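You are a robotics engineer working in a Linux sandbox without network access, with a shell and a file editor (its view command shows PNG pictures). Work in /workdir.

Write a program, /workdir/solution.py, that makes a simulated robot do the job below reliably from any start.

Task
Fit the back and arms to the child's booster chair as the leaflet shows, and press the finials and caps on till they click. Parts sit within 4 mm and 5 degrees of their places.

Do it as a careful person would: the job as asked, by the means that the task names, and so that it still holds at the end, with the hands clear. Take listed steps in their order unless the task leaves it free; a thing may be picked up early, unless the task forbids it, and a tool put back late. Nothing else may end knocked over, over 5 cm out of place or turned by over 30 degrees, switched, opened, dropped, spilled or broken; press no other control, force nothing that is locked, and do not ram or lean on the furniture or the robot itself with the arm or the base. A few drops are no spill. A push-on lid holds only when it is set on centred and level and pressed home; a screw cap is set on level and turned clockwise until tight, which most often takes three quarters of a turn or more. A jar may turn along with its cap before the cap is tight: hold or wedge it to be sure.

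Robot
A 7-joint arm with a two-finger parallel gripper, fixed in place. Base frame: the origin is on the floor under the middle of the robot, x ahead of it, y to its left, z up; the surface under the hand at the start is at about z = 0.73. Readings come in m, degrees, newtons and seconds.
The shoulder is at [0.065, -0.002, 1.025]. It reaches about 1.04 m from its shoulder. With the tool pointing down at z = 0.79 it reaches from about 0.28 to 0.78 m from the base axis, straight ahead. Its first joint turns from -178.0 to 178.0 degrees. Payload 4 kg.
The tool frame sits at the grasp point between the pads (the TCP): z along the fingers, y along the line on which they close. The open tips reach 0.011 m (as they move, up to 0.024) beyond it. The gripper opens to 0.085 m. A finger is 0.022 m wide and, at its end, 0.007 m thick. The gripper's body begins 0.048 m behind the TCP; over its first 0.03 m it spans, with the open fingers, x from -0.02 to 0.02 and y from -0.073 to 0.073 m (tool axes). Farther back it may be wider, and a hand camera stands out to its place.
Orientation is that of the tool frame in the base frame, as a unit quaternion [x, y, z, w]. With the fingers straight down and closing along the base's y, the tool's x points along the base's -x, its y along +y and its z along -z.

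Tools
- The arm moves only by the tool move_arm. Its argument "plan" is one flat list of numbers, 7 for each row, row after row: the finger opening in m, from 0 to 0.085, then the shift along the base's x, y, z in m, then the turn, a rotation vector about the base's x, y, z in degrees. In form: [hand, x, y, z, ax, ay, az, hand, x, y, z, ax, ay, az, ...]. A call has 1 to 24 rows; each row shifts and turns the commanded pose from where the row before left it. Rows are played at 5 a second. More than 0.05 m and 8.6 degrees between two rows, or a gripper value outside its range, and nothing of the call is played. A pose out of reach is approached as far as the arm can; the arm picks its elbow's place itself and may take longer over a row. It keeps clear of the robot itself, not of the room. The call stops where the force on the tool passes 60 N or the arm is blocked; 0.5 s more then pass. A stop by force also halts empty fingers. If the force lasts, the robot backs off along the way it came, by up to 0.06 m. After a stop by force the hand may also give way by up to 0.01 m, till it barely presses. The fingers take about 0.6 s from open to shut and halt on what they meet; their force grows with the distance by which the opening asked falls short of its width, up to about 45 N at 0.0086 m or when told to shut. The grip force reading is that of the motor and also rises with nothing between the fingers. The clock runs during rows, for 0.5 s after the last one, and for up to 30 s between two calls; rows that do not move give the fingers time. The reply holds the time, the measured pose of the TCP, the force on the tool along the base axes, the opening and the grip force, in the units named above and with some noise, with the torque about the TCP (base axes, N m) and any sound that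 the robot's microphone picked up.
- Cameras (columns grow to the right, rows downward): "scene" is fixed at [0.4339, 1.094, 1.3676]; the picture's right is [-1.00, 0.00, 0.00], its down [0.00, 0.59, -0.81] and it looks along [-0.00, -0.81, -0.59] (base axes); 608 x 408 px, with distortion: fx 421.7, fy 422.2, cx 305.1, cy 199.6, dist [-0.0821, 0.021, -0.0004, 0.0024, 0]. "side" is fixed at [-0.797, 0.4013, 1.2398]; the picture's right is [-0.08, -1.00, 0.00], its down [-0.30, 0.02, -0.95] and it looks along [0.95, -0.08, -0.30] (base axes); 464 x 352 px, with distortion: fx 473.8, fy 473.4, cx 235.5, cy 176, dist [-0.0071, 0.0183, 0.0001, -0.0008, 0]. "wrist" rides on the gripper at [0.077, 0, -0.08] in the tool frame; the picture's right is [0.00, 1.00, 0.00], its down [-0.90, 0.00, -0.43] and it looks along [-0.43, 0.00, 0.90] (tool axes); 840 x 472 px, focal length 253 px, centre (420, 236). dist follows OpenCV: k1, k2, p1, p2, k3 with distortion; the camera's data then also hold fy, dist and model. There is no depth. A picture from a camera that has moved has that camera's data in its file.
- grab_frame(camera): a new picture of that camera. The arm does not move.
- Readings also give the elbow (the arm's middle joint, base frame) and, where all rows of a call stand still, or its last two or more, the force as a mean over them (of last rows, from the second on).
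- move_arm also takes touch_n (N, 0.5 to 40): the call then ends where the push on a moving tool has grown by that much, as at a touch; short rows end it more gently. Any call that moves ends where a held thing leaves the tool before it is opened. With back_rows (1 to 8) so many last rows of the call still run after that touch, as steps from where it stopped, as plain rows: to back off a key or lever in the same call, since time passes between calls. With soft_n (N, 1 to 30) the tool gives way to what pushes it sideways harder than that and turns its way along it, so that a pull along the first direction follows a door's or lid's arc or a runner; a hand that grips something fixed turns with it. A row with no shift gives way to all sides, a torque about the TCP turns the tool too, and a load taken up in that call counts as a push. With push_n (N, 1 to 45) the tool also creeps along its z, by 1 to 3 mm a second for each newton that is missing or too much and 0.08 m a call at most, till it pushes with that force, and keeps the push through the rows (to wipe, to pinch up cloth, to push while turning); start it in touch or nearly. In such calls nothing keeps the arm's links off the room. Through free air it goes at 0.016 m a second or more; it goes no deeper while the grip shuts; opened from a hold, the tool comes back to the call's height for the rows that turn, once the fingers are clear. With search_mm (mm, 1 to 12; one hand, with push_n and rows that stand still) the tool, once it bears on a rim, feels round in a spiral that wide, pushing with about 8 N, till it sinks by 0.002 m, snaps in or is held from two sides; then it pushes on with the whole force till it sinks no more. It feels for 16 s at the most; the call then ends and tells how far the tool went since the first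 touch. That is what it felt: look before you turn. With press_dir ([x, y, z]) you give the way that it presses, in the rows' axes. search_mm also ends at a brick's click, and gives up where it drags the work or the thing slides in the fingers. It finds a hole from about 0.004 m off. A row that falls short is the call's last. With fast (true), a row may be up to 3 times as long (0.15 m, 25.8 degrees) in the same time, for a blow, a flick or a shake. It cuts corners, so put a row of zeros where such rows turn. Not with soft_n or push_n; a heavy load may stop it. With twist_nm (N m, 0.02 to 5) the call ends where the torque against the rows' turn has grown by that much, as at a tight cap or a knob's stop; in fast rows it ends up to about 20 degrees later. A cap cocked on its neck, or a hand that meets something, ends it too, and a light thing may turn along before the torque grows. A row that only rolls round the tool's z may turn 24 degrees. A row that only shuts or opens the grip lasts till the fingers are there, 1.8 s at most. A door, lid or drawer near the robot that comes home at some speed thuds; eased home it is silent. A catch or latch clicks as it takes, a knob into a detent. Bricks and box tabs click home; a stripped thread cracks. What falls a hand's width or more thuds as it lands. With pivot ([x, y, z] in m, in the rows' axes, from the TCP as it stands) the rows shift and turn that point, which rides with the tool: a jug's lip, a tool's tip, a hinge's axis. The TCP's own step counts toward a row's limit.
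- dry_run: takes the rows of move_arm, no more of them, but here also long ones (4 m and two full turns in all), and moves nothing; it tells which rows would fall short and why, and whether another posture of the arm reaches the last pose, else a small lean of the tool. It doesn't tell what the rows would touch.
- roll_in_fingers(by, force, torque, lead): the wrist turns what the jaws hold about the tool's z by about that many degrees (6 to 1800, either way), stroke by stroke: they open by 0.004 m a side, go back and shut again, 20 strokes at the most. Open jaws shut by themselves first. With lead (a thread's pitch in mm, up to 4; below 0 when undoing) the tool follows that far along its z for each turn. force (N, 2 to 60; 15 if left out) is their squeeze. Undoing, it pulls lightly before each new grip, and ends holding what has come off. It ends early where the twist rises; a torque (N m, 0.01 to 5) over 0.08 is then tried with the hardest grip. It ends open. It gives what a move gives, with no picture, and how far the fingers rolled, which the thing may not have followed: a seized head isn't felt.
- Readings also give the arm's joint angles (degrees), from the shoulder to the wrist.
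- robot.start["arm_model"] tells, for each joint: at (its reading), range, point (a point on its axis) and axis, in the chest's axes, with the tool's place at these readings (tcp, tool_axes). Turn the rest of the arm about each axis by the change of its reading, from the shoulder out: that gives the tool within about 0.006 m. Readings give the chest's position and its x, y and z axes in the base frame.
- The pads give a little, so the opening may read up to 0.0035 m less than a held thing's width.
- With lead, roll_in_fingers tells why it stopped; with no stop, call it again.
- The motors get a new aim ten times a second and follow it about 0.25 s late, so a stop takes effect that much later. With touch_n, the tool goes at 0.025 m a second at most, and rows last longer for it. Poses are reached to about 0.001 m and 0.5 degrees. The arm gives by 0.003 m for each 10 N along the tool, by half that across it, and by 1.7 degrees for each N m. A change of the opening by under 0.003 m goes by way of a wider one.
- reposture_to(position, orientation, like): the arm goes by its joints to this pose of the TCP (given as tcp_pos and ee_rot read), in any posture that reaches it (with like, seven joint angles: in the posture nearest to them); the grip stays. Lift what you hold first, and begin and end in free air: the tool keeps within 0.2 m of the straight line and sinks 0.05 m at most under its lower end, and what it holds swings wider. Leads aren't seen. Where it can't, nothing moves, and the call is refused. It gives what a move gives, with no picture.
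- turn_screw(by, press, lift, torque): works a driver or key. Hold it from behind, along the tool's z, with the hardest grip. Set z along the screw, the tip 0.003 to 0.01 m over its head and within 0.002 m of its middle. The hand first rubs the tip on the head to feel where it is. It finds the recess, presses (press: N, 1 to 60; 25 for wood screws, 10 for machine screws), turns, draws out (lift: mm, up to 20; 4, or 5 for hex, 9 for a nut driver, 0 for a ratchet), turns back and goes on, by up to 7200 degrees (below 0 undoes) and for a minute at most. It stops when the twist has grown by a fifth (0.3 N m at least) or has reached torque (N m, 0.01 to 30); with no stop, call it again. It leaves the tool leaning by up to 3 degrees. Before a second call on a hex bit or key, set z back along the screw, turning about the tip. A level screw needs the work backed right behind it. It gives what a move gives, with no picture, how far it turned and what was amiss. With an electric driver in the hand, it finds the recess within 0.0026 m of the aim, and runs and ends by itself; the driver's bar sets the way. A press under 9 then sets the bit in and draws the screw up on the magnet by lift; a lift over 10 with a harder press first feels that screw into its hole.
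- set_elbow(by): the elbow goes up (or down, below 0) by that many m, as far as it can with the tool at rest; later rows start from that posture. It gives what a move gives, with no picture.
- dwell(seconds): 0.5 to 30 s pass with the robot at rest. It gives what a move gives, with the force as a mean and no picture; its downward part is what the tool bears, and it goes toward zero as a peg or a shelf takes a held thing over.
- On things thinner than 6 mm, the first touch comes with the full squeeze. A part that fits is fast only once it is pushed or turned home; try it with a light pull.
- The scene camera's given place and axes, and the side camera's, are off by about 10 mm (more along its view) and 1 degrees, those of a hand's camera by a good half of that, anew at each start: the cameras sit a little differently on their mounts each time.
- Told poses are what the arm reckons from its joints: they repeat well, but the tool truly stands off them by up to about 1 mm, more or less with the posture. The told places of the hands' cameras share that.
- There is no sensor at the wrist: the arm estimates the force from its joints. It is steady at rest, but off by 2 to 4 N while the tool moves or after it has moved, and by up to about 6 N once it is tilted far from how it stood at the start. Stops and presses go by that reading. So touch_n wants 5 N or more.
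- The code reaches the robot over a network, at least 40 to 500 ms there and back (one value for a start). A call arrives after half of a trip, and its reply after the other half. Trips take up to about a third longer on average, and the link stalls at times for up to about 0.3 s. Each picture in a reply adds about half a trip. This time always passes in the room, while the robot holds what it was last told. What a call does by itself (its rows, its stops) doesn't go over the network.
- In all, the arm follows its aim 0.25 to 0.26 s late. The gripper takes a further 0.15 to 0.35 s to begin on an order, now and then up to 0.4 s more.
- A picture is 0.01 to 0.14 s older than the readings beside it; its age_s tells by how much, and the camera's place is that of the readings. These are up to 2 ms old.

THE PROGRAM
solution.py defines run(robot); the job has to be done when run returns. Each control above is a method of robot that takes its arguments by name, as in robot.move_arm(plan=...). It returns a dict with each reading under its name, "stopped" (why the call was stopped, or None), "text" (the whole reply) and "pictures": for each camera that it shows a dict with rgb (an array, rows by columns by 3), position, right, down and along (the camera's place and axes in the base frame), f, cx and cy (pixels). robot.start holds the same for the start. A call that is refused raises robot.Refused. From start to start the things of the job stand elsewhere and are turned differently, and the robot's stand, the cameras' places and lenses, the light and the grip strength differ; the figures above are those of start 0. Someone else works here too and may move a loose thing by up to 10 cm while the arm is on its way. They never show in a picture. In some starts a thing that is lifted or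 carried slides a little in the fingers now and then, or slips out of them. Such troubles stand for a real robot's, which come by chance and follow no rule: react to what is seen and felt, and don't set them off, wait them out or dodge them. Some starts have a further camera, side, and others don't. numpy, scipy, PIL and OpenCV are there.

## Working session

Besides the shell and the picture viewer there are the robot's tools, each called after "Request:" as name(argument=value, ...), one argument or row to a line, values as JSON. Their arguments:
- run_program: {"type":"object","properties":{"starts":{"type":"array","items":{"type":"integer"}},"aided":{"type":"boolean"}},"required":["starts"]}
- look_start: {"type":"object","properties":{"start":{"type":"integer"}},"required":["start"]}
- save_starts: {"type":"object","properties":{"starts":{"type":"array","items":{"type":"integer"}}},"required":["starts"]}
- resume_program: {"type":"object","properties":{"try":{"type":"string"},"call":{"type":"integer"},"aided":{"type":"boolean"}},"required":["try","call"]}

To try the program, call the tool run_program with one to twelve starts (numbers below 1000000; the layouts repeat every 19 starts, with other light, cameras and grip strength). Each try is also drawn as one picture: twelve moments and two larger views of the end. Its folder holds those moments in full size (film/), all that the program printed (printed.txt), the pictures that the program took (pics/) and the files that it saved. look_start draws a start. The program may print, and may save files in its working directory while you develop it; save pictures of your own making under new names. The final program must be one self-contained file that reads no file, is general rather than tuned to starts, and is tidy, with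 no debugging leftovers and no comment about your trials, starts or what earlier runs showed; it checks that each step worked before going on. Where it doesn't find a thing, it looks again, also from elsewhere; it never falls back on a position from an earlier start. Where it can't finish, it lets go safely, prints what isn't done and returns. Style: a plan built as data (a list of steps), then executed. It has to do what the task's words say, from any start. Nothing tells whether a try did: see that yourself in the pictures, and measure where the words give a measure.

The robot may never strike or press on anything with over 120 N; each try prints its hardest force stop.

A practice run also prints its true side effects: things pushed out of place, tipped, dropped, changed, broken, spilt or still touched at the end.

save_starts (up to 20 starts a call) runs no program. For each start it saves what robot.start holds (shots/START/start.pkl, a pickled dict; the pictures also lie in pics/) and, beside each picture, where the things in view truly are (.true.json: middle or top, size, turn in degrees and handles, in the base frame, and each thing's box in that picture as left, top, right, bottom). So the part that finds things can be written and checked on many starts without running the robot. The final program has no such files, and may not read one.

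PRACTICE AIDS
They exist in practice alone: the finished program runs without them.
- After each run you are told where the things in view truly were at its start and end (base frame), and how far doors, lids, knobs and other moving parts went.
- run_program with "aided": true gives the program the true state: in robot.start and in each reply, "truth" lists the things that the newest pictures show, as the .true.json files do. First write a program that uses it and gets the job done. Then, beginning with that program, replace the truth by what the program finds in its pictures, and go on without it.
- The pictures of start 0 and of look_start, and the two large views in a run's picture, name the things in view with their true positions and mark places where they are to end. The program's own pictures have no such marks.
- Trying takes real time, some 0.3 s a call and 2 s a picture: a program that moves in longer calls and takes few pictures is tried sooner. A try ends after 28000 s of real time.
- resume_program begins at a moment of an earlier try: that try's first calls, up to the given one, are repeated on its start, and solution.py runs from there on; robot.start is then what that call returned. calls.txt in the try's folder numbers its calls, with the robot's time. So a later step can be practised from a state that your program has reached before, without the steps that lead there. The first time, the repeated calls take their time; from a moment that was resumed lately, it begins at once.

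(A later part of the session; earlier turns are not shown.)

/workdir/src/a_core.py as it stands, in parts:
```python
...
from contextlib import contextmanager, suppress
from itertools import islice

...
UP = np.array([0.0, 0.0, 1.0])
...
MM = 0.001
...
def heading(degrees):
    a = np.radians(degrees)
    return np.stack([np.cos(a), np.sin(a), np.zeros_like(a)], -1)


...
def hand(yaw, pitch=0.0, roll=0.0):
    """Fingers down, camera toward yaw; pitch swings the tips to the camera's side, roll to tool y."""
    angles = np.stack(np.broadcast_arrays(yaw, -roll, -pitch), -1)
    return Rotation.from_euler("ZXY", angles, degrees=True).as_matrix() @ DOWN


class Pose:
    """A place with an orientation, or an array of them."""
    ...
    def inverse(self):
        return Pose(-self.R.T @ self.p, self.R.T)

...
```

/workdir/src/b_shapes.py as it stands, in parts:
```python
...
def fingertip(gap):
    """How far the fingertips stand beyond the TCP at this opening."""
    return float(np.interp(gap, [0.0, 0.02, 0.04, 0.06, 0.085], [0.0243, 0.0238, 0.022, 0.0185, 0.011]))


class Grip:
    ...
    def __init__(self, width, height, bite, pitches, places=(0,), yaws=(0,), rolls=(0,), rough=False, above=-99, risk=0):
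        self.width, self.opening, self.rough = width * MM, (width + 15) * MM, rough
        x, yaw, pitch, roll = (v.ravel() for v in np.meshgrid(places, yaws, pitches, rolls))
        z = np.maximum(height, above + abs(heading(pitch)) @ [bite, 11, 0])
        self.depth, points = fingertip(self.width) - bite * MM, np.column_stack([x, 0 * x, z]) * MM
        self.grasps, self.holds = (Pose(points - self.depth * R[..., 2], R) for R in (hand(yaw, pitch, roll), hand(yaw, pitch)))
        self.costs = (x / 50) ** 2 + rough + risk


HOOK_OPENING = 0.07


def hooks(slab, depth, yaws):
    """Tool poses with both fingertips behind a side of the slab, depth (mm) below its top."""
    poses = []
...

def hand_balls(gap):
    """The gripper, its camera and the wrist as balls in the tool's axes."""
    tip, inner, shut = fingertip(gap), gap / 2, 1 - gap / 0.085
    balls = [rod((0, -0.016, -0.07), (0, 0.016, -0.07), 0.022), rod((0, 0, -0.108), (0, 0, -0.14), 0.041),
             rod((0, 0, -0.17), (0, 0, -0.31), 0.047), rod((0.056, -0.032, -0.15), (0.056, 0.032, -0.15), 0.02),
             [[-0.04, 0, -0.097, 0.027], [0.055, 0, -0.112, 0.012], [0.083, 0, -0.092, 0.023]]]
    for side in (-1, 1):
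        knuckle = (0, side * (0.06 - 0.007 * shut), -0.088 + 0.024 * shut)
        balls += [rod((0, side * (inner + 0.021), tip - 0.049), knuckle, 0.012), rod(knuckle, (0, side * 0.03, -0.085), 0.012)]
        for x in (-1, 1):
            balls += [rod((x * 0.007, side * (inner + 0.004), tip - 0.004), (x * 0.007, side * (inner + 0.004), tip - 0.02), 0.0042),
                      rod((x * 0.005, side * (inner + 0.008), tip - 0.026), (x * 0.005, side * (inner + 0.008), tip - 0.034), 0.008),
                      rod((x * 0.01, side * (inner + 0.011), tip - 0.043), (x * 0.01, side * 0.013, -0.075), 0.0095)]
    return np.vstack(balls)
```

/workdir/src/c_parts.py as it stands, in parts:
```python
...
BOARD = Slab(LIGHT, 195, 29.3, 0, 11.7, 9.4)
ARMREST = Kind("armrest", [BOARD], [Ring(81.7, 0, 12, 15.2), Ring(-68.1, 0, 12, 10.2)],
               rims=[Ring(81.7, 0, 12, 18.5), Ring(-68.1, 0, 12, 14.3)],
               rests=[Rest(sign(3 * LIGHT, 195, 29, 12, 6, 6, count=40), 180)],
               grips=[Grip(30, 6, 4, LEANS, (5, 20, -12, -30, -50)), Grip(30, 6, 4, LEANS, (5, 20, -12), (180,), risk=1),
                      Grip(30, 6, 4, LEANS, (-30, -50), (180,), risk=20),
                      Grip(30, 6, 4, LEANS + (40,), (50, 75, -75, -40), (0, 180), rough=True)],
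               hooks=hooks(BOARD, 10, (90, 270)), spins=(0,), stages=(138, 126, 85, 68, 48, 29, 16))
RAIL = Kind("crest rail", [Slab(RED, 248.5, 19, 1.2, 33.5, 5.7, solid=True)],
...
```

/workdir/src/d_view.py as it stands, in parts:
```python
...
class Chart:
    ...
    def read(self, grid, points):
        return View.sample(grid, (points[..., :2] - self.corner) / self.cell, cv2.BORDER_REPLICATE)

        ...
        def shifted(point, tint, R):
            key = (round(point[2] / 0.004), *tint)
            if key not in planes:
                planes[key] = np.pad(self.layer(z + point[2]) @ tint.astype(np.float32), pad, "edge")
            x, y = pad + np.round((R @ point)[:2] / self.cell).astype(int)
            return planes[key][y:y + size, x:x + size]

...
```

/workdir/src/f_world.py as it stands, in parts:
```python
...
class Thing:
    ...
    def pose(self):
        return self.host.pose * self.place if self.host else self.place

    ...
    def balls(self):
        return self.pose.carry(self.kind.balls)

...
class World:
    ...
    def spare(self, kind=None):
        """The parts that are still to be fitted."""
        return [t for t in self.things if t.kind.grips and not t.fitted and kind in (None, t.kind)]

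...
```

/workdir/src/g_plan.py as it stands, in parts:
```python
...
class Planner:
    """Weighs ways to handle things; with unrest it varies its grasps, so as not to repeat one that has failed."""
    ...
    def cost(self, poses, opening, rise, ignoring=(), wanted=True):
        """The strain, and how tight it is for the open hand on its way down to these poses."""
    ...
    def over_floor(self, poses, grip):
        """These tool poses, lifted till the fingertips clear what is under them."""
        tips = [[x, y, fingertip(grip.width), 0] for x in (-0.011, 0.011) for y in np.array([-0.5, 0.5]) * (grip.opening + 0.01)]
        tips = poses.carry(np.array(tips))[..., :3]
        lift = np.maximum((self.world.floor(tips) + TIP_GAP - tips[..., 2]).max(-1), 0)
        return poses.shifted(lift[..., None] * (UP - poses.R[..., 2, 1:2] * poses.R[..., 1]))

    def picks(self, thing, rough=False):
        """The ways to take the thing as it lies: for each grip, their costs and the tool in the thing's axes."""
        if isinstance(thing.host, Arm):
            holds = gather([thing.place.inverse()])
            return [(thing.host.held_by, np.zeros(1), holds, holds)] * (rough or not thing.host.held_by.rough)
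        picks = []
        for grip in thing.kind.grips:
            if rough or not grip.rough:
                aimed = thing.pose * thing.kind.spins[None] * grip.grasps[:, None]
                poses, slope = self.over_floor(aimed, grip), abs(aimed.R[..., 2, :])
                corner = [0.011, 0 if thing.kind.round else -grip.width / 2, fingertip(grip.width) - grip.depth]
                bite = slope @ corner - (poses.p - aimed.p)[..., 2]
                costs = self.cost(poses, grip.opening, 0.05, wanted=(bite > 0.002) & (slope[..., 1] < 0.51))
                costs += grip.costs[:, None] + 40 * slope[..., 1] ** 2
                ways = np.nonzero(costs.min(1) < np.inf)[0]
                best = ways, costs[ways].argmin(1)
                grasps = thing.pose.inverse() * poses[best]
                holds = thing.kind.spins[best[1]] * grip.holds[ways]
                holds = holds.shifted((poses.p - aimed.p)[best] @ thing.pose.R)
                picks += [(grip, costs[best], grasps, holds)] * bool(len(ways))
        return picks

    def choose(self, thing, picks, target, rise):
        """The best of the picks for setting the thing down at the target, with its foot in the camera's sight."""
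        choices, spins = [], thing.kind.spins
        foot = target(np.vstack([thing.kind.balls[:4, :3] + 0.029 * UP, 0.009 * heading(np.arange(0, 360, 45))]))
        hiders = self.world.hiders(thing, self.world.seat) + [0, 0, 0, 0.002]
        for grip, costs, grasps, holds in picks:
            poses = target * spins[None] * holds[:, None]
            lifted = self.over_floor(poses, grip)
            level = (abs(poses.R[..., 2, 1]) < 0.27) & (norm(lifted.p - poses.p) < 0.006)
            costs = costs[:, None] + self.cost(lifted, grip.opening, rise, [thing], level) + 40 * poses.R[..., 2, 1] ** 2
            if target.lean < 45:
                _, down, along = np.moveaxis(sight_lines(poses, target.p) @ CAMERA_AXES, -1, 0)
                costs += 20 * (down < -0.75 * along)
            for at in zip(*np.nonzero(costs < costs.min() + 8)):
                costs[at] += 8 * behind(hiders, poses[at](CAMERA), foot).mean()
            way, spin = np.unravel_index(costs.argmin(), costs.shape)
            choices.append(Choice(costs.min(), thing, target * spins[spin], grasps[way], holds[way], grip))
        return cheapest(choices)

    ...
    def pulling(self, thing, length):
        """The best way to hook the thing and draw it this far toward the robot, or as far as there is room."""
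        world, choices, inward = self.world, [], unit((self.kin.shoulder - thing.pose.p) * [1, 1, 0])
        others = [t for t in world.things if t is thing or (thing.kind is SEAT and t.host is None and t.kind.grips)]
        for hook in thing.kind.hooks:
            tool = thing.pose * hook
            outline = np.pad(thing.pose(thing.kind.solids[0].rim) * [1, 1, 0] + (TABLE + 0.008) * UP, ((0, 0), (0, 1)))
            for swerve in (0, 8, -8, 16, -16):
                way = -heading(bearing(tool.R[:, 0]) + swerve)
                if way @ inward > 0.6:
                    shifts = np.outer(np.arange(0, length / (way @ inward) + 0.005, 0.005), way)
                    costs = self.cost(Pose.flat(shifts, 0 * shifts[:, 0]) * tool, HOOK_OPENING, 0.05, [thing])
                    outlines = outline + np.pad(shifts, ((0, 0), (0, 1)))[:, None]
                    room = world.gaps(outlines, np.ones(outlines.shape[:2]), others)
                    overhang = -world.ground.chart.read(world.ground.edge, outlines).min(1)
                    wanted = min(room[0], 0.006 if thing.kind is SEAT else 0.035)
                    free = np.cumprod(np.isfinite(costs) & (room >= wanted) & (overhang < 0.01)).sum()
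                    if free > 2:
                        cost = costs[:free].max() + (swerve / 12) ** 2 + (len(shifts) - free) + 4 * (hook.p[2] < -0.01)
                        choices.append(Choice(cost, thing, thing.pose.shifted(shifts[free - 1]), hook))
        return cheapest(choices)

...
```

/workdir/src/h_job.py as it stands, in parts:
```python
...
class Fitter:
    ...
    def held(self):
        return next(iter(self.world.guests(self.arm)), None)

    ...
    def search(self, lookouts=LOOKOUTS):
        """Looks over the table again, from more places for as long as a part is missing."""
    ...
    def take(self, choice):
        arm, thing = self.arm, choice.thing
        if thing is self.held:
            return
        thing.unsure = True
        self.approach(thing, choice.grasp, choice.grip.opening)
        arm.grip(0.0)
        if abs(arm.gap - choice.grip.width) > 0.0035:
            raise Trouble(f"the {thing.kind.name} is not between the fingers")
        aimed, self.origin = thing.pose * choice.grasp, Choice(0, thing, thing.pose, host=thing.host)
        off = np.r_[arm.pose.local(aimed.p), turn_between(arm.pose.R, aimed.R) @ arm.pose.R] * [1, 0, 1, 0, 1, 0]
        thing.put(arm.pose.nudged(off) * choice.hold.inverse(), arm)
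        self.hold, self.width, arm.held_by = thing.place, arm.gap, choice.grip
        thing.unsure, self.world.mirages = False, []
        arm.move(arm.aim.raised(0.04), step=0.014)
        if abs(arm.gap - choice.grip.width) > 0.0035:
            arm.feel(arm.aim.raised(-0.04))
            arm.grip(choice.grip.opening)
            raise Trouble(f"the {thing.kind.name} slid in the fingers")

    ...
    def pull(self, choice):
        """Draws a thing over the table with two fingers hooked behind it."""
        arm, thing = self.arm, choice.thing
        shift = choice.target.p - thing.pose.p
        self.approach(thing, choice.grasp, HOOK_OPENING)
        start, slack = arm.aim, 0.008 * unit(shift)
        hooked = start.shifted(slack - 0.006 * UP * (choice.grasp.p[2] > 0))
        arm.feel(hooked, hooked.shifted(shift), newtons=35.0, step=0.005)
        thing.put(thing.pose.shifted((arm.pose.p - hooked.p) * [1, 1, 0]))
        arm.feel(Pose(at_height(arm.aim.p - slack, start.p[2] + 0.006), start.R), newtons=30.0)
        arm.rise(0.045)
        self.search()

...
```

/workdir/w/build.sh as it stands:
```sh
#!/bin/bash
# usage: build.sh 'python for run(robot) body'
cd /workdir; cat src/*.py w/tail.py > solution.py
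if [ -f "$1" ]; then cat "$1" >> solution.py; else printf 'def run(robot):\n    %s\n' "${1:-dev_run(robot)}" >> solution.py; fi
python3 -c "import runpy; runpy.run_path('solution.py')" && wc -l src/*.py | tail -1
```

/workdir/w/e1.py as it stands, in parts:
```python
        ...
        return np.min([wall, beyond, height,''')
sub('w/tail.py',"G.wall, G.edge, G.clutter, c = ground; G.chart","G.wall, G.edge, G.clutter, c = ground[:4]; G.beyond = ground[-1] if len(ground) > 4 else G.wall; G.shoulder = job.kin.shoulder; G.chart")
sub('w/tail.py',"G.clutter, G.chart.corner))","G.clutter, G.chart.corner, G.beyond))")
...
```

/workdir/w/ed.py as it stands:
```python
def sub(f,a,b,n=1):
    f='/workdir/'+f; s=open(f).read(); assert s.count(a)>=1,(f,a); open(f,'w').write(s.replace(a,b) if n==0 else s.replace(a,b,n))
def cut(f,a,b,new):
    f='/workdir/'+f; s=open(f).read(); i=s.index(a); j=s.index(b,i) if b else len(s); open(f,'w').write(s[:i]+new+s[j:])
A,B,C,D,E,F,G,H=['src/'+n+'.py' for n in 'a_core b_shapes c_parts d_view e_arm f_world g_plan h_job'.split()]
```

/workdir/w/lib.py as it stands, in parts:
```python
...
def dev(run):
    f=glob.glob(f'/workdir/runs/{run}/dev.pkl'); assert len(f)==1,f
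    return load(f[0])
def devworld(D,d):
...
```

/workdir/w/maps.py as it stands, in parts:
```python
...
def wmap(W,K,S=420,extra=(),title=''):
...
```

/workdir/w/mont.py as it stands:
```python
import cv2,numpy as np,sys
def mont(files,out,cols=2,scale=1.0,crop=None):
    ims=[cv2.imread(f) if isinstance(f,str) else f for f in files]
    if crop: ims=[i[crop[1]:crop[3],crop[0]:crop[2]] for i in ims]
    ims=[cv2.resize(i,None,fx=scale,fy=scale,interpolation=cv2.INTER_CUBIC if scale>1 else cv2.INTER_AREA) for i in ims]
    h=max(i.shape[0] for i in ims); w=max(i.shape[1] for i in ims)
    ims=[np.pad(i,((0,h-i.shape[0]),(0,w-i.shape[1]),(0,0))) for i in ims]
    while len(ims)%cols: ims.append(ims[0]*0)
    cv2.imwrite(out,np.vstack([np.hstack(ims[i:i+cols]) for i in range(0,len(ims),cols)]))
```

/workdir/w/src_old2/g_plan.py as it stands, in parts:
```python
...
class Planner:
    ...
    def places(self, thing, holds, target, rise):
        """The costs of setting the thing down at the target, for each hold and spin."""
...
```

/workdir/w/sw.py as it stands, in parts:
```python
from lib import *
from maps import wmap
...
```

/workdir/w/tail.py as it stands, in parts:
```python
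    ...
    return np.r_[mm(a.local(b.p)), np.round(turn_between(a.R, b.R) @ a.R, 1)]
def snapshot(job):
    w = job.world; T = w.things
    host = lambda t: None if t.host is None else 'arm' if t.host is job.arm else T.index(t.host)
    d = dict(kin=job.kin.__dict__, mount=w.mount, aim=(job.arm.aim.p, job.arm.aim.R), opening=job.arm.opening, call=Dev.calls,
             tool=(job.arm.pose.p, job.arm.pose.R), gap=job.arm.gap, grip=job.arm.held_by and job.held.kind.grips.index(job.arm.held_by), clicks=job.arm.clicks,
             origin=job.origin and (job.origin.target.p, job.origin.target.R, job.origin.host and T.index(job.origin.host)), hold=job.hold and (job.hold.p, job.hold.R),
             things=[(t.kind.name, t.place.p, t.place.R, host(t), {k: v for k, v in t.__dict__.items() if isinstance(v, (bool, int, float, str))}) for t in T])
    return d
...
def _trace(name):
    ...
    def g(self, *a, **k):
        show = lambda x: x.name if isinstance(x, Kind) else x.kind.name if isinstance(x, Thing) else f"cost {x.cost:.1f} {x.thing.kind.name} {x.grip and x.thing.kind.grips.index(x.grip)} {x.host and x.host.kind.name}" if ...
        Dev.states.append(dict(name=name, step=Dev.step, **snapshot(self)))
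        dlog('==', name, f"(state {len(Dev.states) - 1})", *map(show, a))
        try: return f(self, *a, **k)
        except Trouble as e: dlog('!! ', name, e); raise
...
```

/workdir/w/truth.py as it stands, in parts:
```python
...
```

View /workdir/runs/035_start173/film.png

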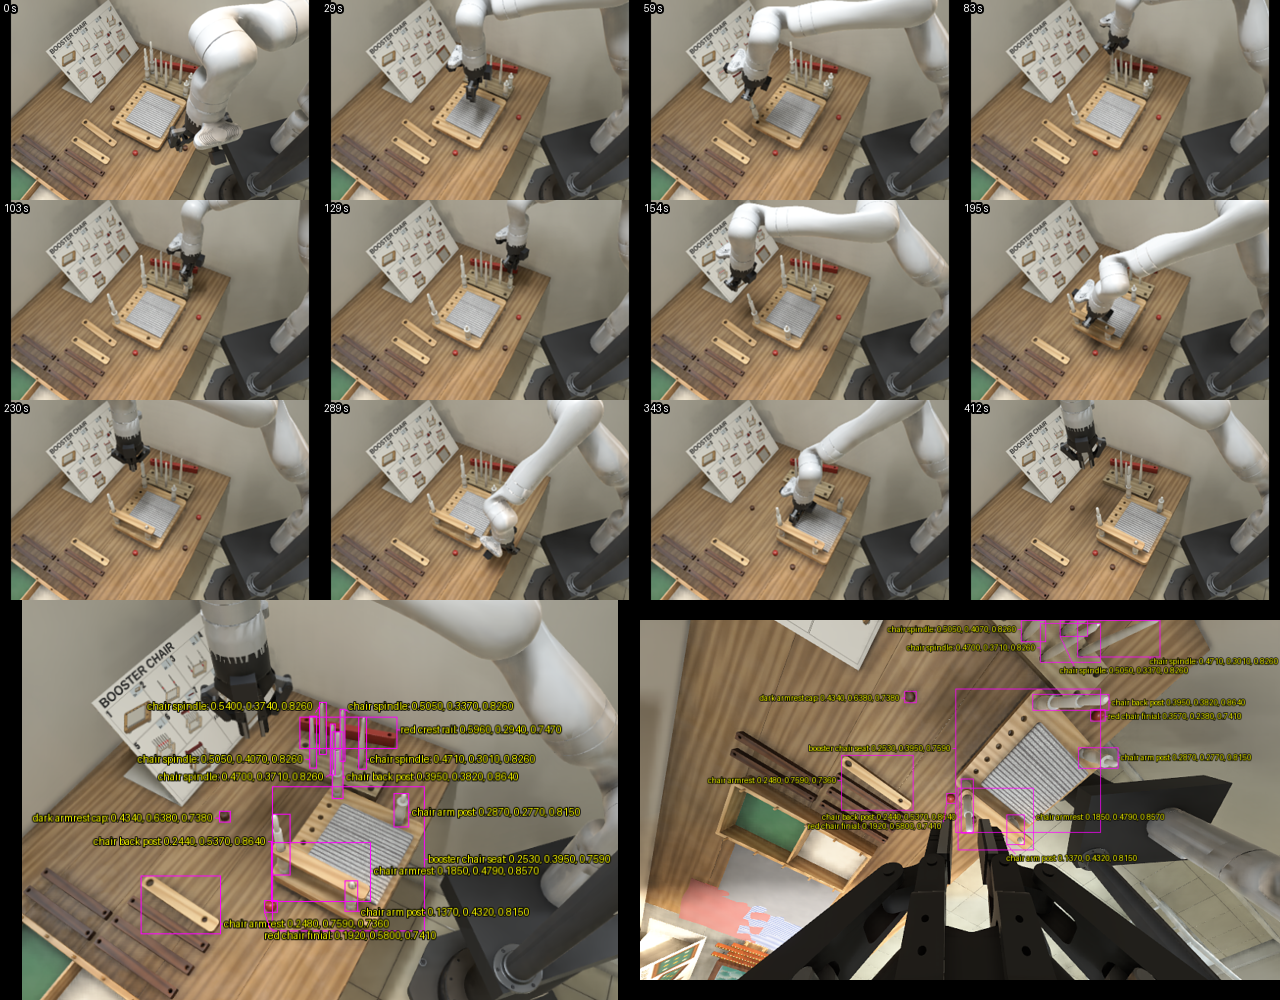

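```bash
cd /workdir/w && sed -n 232,272p ../runs/035_start173/dev.txt | cut -c1-220; cat maps.py; cat > t1.py <<'E'
from lib import *
from maps import wmap
D=dev('035_start173'); W=devworld(D,D['states'][44]); K=W.kin; P=Planner(W,K)
t=W.spare(ARMREST)[0]; print(t.pose.p,t.pose.yaw,t.pose.lean, W.ground.chart.read(W.ground.clutter,t.balls[:,:3]).round(3))
print([(round(float(c.min()),1)) for g,c,*_ in P.picks(t,True)], P.pulling(t,0.1).cost)
cv2.imwrite('a.png',wmap(W,K,S=800,title='173',extra=[t]))
E
python3 t1.py
```

```text
[108 196.3] == take (state 39) cost 5.6 armrest 0 None
[109 200.4]   move 7  [0.7642 0.8217] [ 76 -33  20   0] F [-0.7, 0.3, -0.1] T [0.0, -0.34, 0.05] gap 44.8 elb -2
[110 200.4] PIC 36 wrist
[111 201.8]   move 1  [0.7655 0.8173] [ 76 -34  20   0] F [-0.6, 1.3, -0.2] T [-0.08, -0.41, -0.01] gap 44.8 elb -2
[112 206.0]   move 13 {'touch_n': 9.0} [0.7656 0.757 ] [ 76 -34  20   0] F [-1.0, 0.9, 0.3] T [-0.11, -0.14, 0.05] gap 44.8 elb 0
[113 207.5]   move 1  [0.7656 0.7571] [ 76 -34  20   0] F [-1.2, 0.9, 0.8] T [-0.11, -0.22, 0.15] gap 30.0 elb 0
[114 209.1]   move 3  [0.7651 0.7975] [ 76 -34  20   0] F [-2.3, 0.5, 0.4] T [0.17, -0.33, 0.09] gap 0.0 elb -1
[114 209.1] !!  take the part slipped out of the fingers
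[114 209.1] !!  fit the part slipped out of the fingers
[114 209.1] == recover (state 40)
[115 210.5]   move 1  [0.7651 0.7973] [ 76 -34  20   0] F [-1.6, 0.6, 1.0] T [0.04, -0.32, -0.08] gap 17.9 elb -1
[116 212.3]   move 5  [0.7652 0.8875] [ 76 -34  20   0] F [-1.8, 1.5, 0.0] T [0.03, -0.51, -0.09] gap 17.9 elb -3
[116 212.3] == search (state 41)
[117 215.9]   move 7  [0.575  0.9871] [ 66 -24  18   0] F [-0.9, -0.2, 1.1] T [0.32, -0.31, 0.2] gap 0.0 elb -5
[118 218.0]   move 7  [0.4091 1.0803] [40  0 15  0] F [-1.6, 0.8, 0.0] T [0.12, -0.11, -0.07] gap 0.0 elb -5
[119 218.0] PIC 37 wrist
[120 220.8]   move 4  [0.5502 1.0797] [43  0 30  0] F [-1.5, 1.9, -0.5] T [-0.09, -0.43, -0.06] gap 0.0 elb -4
[121 220.8] PIC 38 wrist
[122 223.7]   move 8  [0.5504 1.079 ] [80  0 31  1] F [-0.9, 0.8, -0.8] T [-0.04, -0.16, -0.09] gap 0.0 elb -22
[123 223.7] PIC 39 wrist
[124 225.7]   move 4  [0.4098 1.0809] [82  0 15  0] F [-1.0, 0.6, 0.3] T [-0.03, -0.13, -0.06] gap 0.0 elb -11
[125 225.7] PIC 40 wrist
[126 229.3]   move 12  [0.6006 1.0489] [ 60 -70   0   0] F [0.0, 0.2, 0.1] T [0.04, -0.27, 0.03] gap 0.0 elb 2
[127 229.3] PIC 41 wrist
[127 229.3]     find_rack True
[127 229.3] == look_closely (state 42) armrest
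[128 235.2]   move 10  [0.6876 0.795 ] [ 82 -97   0   0] F [-0.4, 1.5, -0.4] T [-0.32, -0.21, 0.18] gap 0.0 elb 4
[129 235.2] PIC 42 wrist
[130 238.4]   move 10  [0.6912 0.7953] [ 80 -15   0   0] F [-1.1, -0.6, 0.2] T [0.07, -0.2, 0.26] gap 0.0 elb -21
[131 241.2]   move 9  [0.6935 0.7953] [77 58  0  0] F [-1.3, 0.9, 1.6] T [-0.22, -0.33, 0.05] gap 0.0 elb -41
[132 241.2] PIC 43 wrist
[133 244.0]   move 8  [0.8098 0.8229] [84 -8 20  0] F [-1.8, 1.4, 0.1] T [-0.2, -0.25, 0.07] gap 0.0 elb -18
[134 244.0] PIC 44 wrist
[135 246.3]   move 5  [0.8092 0.8216] [68  8 20  0] F [-1.6, 1.7, 0.5] T [-0.14, -0.29, 0.12] gap 0.0 elb -25
[136 246.3] PIC 45 wrist
[137 249.4]   move 9  [0.7272 0.7927] [ 75 -59  20   1] F [-0.2, 1.0, -0.8] T [0.15, -0.13, 0.15] gap 0.0 elb 21
[138 249.4] PIC 46 wrist
[138 249.4]     find_fallen armrest [0.249 0.758 0.735] lean 0 None TRUE e2 t0
[138 249.4]         armrest 0.84/649 l0 e2 t0 | 0.84/649 l0 e2 t0 | 0.67/653 l0 e10 t0 | 0.67/653 l0 e10 t0 |
[138 249.4] == fit (state 43) armrest 
[138 249.4] == rearrange (state 44) armrest 
from lib import *
def wmap(W,K,S=420,extra=(),title=''):
    out=K.outward(W.seat.pose.p); F=Pose.flat(at_height(K.shoulder,0),out)
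    g=np.stack(np.meshgrid(np.linspace(.55,-.55,S),np.linspace(1.0,.2,int(S*.8/1.1))),-1)[...,::-1]
    P=F(np.dstack([g,np.full(g.shape[:2],TABLE)]))
    im=np.full(g.shape[:2]+(3,),(150,200,235),np.uint8)
    G=W.ground
    if G:
        im[G.chart.read(G.edge,P)<0]=(230,230,230); im[G.chart.read(G.wall,P)<0]=(120,120,120); im[G.chart.read(G.beyond,P)<0]=(160,160,160); im[G.chart.read(G.clutter,P)<0]=(40,80,120)
    px=lambda p:(lambda q:(int((.55-q[1])/1.1*S),int((1.0-q[0])/1.1*S)))(F.local(p))
    col={'seat':(110,170,210),'rack':(110,150,140),'crest rail':(40,40,200),'finial':(0,0,255),'cap':(30,30,60),'armrest':(0,200,255)}
    for t in list(W.things)+list(extra):
        z=t.balls[:,2]; Q=P.copy(); m=np.zeros(g.shape[:2],bool)
        for h in np.linspace(z.min(),z.max(),4): Q[...,2]=h; m|=t.distance(Q)<0.001
        im[m]=(0,160,0) if t in extra else col.get(t.kind.name,(255,255,255))
        if t.kind is ARMREST: cv2.circle(im,px(t.pose([.082,0,0])),2,(0,0,0),-1)
        if t.kind is SEAT:
            for i in range(-3,4): cv2.circle(im,px(t.pose([.036*i,.092,0])),2,(0,0,0),-1)
    for r in (.4,.645,.727): cv2.circle(im,px(K.shoulder),int(r/1.1*S),(255,0,0),1)
    cv2.putText(im,title,(4,16),0,.55,(0,0,0),2)
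    return im
if __name__=='__main__':
    ims=[wmap(*world_of(s),title=str(s)) for s in SV]
    cv2.imwrite('/workdir/w/o.png',np.vstack([np.hstack(ims[i:i+4]) for i in (0,4,8)]))
[0.24854415 0.75777284 0.72949126] 42.85950988927976 0.15678526591885888 [0.039 0.037 0.037 0.037 0.037 0.038 0.038 0.038 0.036 0.037 0.037 0.037 0.038 0.038 0.037 0.036 0.037 0.039 0.03  0.028 0.028 0.028 0.029 0.029 0.03  0.029 0.028 0.028
 0.028 0.029 0.029 0.03  0.028 0.028 0.028 0.031 0.021 0.02  0.019 0.02  0.02  0.021 0.021 0.021 0.019 0.019 0.02  0.02  0.02  0.021 0.02  0.019 0.019 0.024]
[] inf
```

View /workdir/w/a.png

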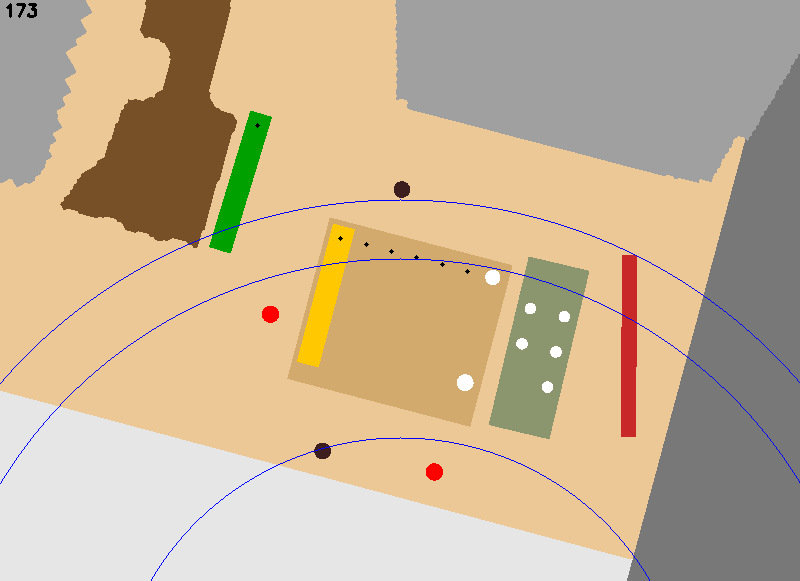

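```bash
cd /workdir && python3 - <<'E'
import glob,re,os
tot=0
for d in sorted(glob.glob('runs/0[23]*_start*')):
    f=d+'/dev.txt'
    if not os.path.exists(f): continue
    L=open(f).read().splitlines()
    if not any('== survey' in l for l in L): continue
    tot+=1
    out=open(d+'/printed.txt').read().strip().splitlines()[-1][:22] if os.path.exists(d+'/printed.txt') else ''
    for i,l in enumerate(L):
        if '!! ' in l and '!! ' not in L[i-1] and 'slipped' in l:
            j=max(k for k in range(i) if '== take' in L[k]); kind=re.search(r'cost \S+ (.*) \d',L[j])
            moves=[x for x in L[j:i] if ' move ' in x]
            g=[k for k,x in enumerate(moves) if 'move 1 ' in x]
            ph=[x.split('== ')[1].split()[0] for x in L[j:i] if '== ' in x][-1]
            print(d[5:],kind and kind.group(1),ph,L[i-1][12:50].strip(),'|',out)
print(tot)
E
```

```text
021_start2 None take move 10  [0.5387 0.918 ] [72  2  0 | failed at step 6 331.8
021_start42 None set_down move 9 {'touch_n': 8.0} [0.4555 0.76 | failed at step 7 346.4
021_start42 None take move 13  [0.5277 1.0148] [ 69 -18  1 | failed at step 7 346.4
021_start9 None take move 3  [0.7069 0.7967] [ 41 -41   0 | failed at step 16 412.
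024_start2 None take move 13  [0.5414 0.9212] [73  2  1 | <run_path>.Slipped: th
028_start4 back post set_down move 10  [0.6081 0.9707] [52 -9  0 | GAVE UP at step 5 591.
028_start4 arm post set_down move 13  [0.445  0.9215] [65 -5  0 | GAVE UP at step 5 591.
029_start10 finial set_down move 5  [0.6764 0.7867] [74  0 10  0 | GAVE UP at step 12 108
029_start13 spindle set_down move 6  [0.6045 0.7956] [ 68  34 -21 | GAVE UP at step 10 756
029_start6 finial set_down move 8  [0.5799 0.7858] [72  0  0  0 | GAVE UP at step 6 370.
030_start129 armrest search move 14  [0.6633 1.0306] [57 77 43 | GAVE UP at step 7 708.
031_start134 armrest take move 11 {'touch_n': 8.0} [0.6296 0.7 | finished 688.7
031_start147 spindle set_down move 21  [0.5836 0.9898] [52 54  1 | GAVE UP at step 13 976
033_start139 cap set_down move 9  [0.6844 0.9205] [64 -5 10  0 | finished 800.5
034_start165 spindle take move 3  [0.5269 0.946 ] [19 -7  1  0 | finished 594.6
034_start170 armrest set_down move 12  [0.8121 0.8443] [68 37 16 2 | finished 612.7
035_start173 armrest take move 3  [0.7651 0.7975] [ 76 -34  20 | GAVE UP at step 8 411.
112
```

```bash
cd /workdir/w && cat stuck.py | head -40; python3 sw.py
```

```text
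from fallset import *
from maps import wmap
def worlds(runs):
    FP=load('fallen.pkl')
    for name,i,kind,at,pics,t,D,d in cases(runs):
        if (name,i)==('028_start2',85): c=np.array(t['centre']); R=turn_onto(UP,heading(-40+90.)); pose=None
        if (name,i) not in FP: continue
        W=devworld(D,d); W.things.remove(W.held); pose=Pose(*FP[name,i]); th=Thing(kind,pose)
        if pose.lean<8: continue
        W.things.append(th); W.ground=Ground([devview(D,j,W.mount)[0] for j in range(6)],devworld(D,next(s for s in D['states'] if s['step']>0)).things,W.kin.shoulder)
        W.fitted_before=d['step']-3
        yield name,i,W,th
if __name__=='__main__':
  ims=[]; keep=[]
  for name,i,W,t in worlds(sys.argv[1:]):
    P=Planner(W,W.kin); ims.append(wmap(W,W.kin,S=400,title=f'{name[:3]}_{name[9:]} {i}',extra=[t]))
    f=lambda: [(t.kind.grips.index(g),round(float(c.min()),1)) for g,c,*_ in P.picks(t,True)]
    a=f(); T=W.things; W.things=[u for u in T if u is t or u.fitted or not u.kind.grips]; b=f(); W.things=T
    print(name,i,t.kind.name,W.kin.polar(Pose(t.middle,DOWN))[:3].round(3),'lean',round(t.pose.lean),'now',a,'no spare',b,flush=True)
    G=W.ground; keep.append((f'{name[:3]}_{name[9:]}_{i}',dict(K=W.kin.__dict__,ground=(G.wall,G.edge,G.clutter,G.chart.corner,G.beyond),things=[(u.kind.name,u.pose.p,u.pose.R,u.host and W.things.index(u.host),u.fitted) for u in W.things])))
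  pickle.dump(dict(keep),open('stuck.pkl','wb'))
  while len(ims)%4: ims.append(0*ims[0])
  cv2.imwrite('a.png',np.vstack([np.hstack(ims[k:k+4]) for k in range(0,len(ims),4)]))
028_3_16 back post 90 [14.8, 7.9, 13.8, 7.6]
028_4_21 back post 90 [10.9, 6.1, 2.1]
028_4_41 arm post 90 [5.3, 1.6, 1.6]
029_10_80 spindle 93 []
029_10_96 spindle 12 [6.8]
029_13_69 spindle 92 [1.7]
029_5_36 arm post 93 []
029_6_33 arm post 90 [12.9]
029_7_37 arm post 56 [0.7, 2.2, 6.2]
029_7_65 spindle 92 [4.3]
029_7_87 spindle 92 [4.3]
029_9_27 arm post 74 [14.1]
031_147_62 spindle 60 [3.1, 3.1, 2.4]
```

View /workdir/w/a.png

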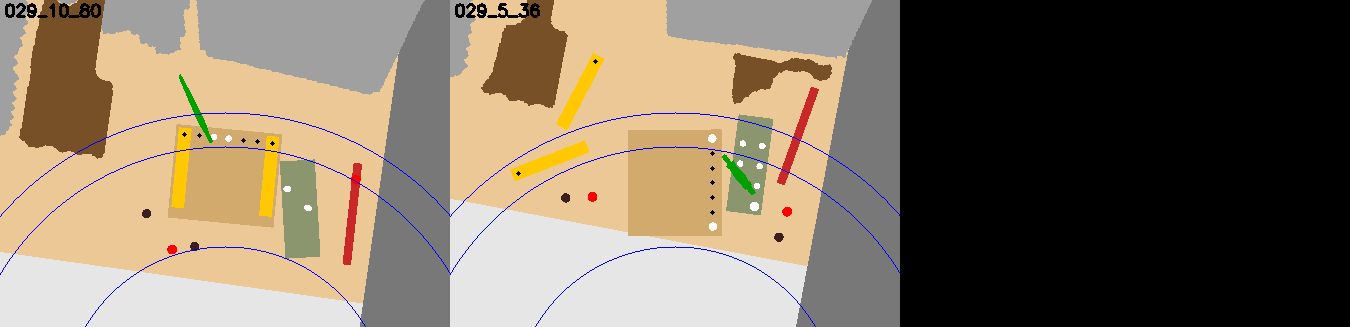

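```bash
cd /workdir/w && rm -rf src_old8 && cp -r ../src src_old8 && python3 - <<'E'
from ed import *
sub(A,'from itertools import islice','from copy import copy\nfrom itertools import islice')
sub(B,'''        self.costs = (x / 50) ** 2 + rough + risk
''','''        self.costs = (x / 50) ** 2 + rough + risk

    def narrowed(self):
        """The same with the fingers barely wider than the part, for tight places."""
        grip = copy(self)
        grip.opening = self.width + 0.007
        return grip
''')
cut(B,'HOOK_OPENING = 0.07','def hand_balls','''Hook = namedtuple("Hook", "tool opening")


def hooks(slab, depth, yaws, opening=0.07):
    """Tool poses with both fingertips behind a side of the slab, depth (mm) below its top."""
    found = []
    for yaw in yaws:
        for pitch in range(0, 45, 4):
            out = abs(heading(yaw)) @ slab.half + 0.008 + depth * MM * np.tan(np.radians(pitch))
            corner, R = slab.middle + out * heading(yaw) + (slab.half[2] - depth * MM) * UP, hand(yaw, pitch)
            found.append(Hook(Pose(corner - R @ [-0.011, 0, fingertip(opening)], R), opening))
    return found


''')
sub(C,'hooks=hooks(BOARD, 10, (90, 270)), spins','hooks=hooks(BOARD, 10, (90, 270)) + hooks(BOARD, 10, (0, 180), 0.012),\n               spins')
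cut(G,'''        picks = []
        for grip in thing.kind.grips:''','''    def choose(''','''        grips = [grip for grip in thing.kind.grips if rough or not grip.rough]
        picks = [pick for grip in grips for pick in self.picks_by(grip, thing)]
        return picks or [pick for grip in grips * rough for pick in self.picks_by(grip.narrowed(), thing)]

    def picks_by(self, grip, thing):
        aimed = thing.pose * thing.kind.spins[None] * grip.grasps[:, None]
        poses, slope = self.over_floor(aimed, grip), abs(aimed.R[..., 2, :])
        corner = [0.011, 0 if thing.kind.round else -grip.width / 2, fingertip(grip.width) - grip.depth]
        bite = slope @ corner - (poses.p - aimed.p)[..., 2]
        costs = self.cost(poses, grip.opening, 0.05, wanted=(bite > 0.002) & (slope[..., 1] < 0.51))
        costs += grip.costs[:, None] + 40 * slope[..., 1] ** 2
        ways = np.nonzero(costs.min(1) < np.inf)[0]
        if len(ways):
            best = ways, costs[ways].argmin(1)
            holds = (thing.kind.spins[best[1]] * grip.holds[ways]).shifted((poses.p - aimed.p)[best] @ thing.pose.R)
            yield grip, costs[best], thing.pose.inverse() * poses[best], holds

''')
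sub(G,'tool = thing.pose * hook\n','tool = thing.pose * hook.tool\n')
sub(G,'* tool, HOOK_OPENING, 0.05','* tool, hook.opening, 0.05')
sub(G,'4 * (hook.p[2] < -0.01)','4 * (hook.tool.p[2] < -0.01)')
sub(G,'thing.pose.shifted(shifts[free - 1]), hook))','thing.pose.shifted(shifts[free - 1]), hook.tool, grip=hook))')
sub(H,'choice.grasp, HOOK_OPENING)','choice.grasp, choice.grip.opening)')
sub('w/tail.py','job.held.kind.grips.index(job.arm.held_by)','gindex(job.held.kind, job.arm.held_by)')
sub('w/tail.py','x.thing.kind.grips.index(x.grip)','gindex(x.thing.kind, x.grip)')
sub('w/tail.py','def snapshot(job):','def gindex(kind, g): return next((i for i, o in enumerate(kind.grips) if o.grasps is getattr(g, "grasps", None)), None)\ndef snapshot(job):')
E
grep -n HOOK_OPENING ../src/*.py *.py | head; python3 t1.py; sed -i 's/t.kind.grips.index(g)/g.width/' stuck.py; python3 sw.py
```

```text
[0.24854415 0.75777284 0.72949126] 42.85950988927976 0.15678526591885888 [0.039 0.037 0.037 0.037 0.037 0.038 0.038 0.038 0.036 0.037 0.037 0.037 0.038 0.038 0.037 0.036 0.037 0.039 0.03  0.028 0.028 0.028 0.029 0.029 0.03  0.029 0.028 0.028
 0.028 0.029 0.029 0.03  0.028 0.028 0.028 0.031 0.021 0.02  0.019 0.02  0.02  0.021 0.021 0.021 0.019 0.019 0.02  0.02  0.02  0.021 0.02  0.019 0.019 0.024]
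[] 3.286097007305539
028_3_16 back post 90 [14.8, 7.9, 13.8, 7.6]
028_4_21 back post 90 [10.9, 6.1, 2.1]
028_4_41 arm post 90 [5.3, 1.6, 1.6]
029_10_80 spindle 93 []
029_10_96 spindle 12 [6.8]
029_13_69 spindle 92 [1.7]
029_5_36 arm post 93 []
029_6_33 arm post 90 [12.9]
029_7_37 arm post 56 [0.7, 2.2, 6.2]
029_7_65 spindle 92 [4.3]
029_7_87 spindle 92 [4.3]
029_9_27 arm post 74 [14.1]
031_147_62 spindle 60 [3.1, 3.1, 2.4]
```

```bash
cd /workdir && w/build.sh 'dev_run(robot, drops=0.2)'
```

```text
  1999 total
```

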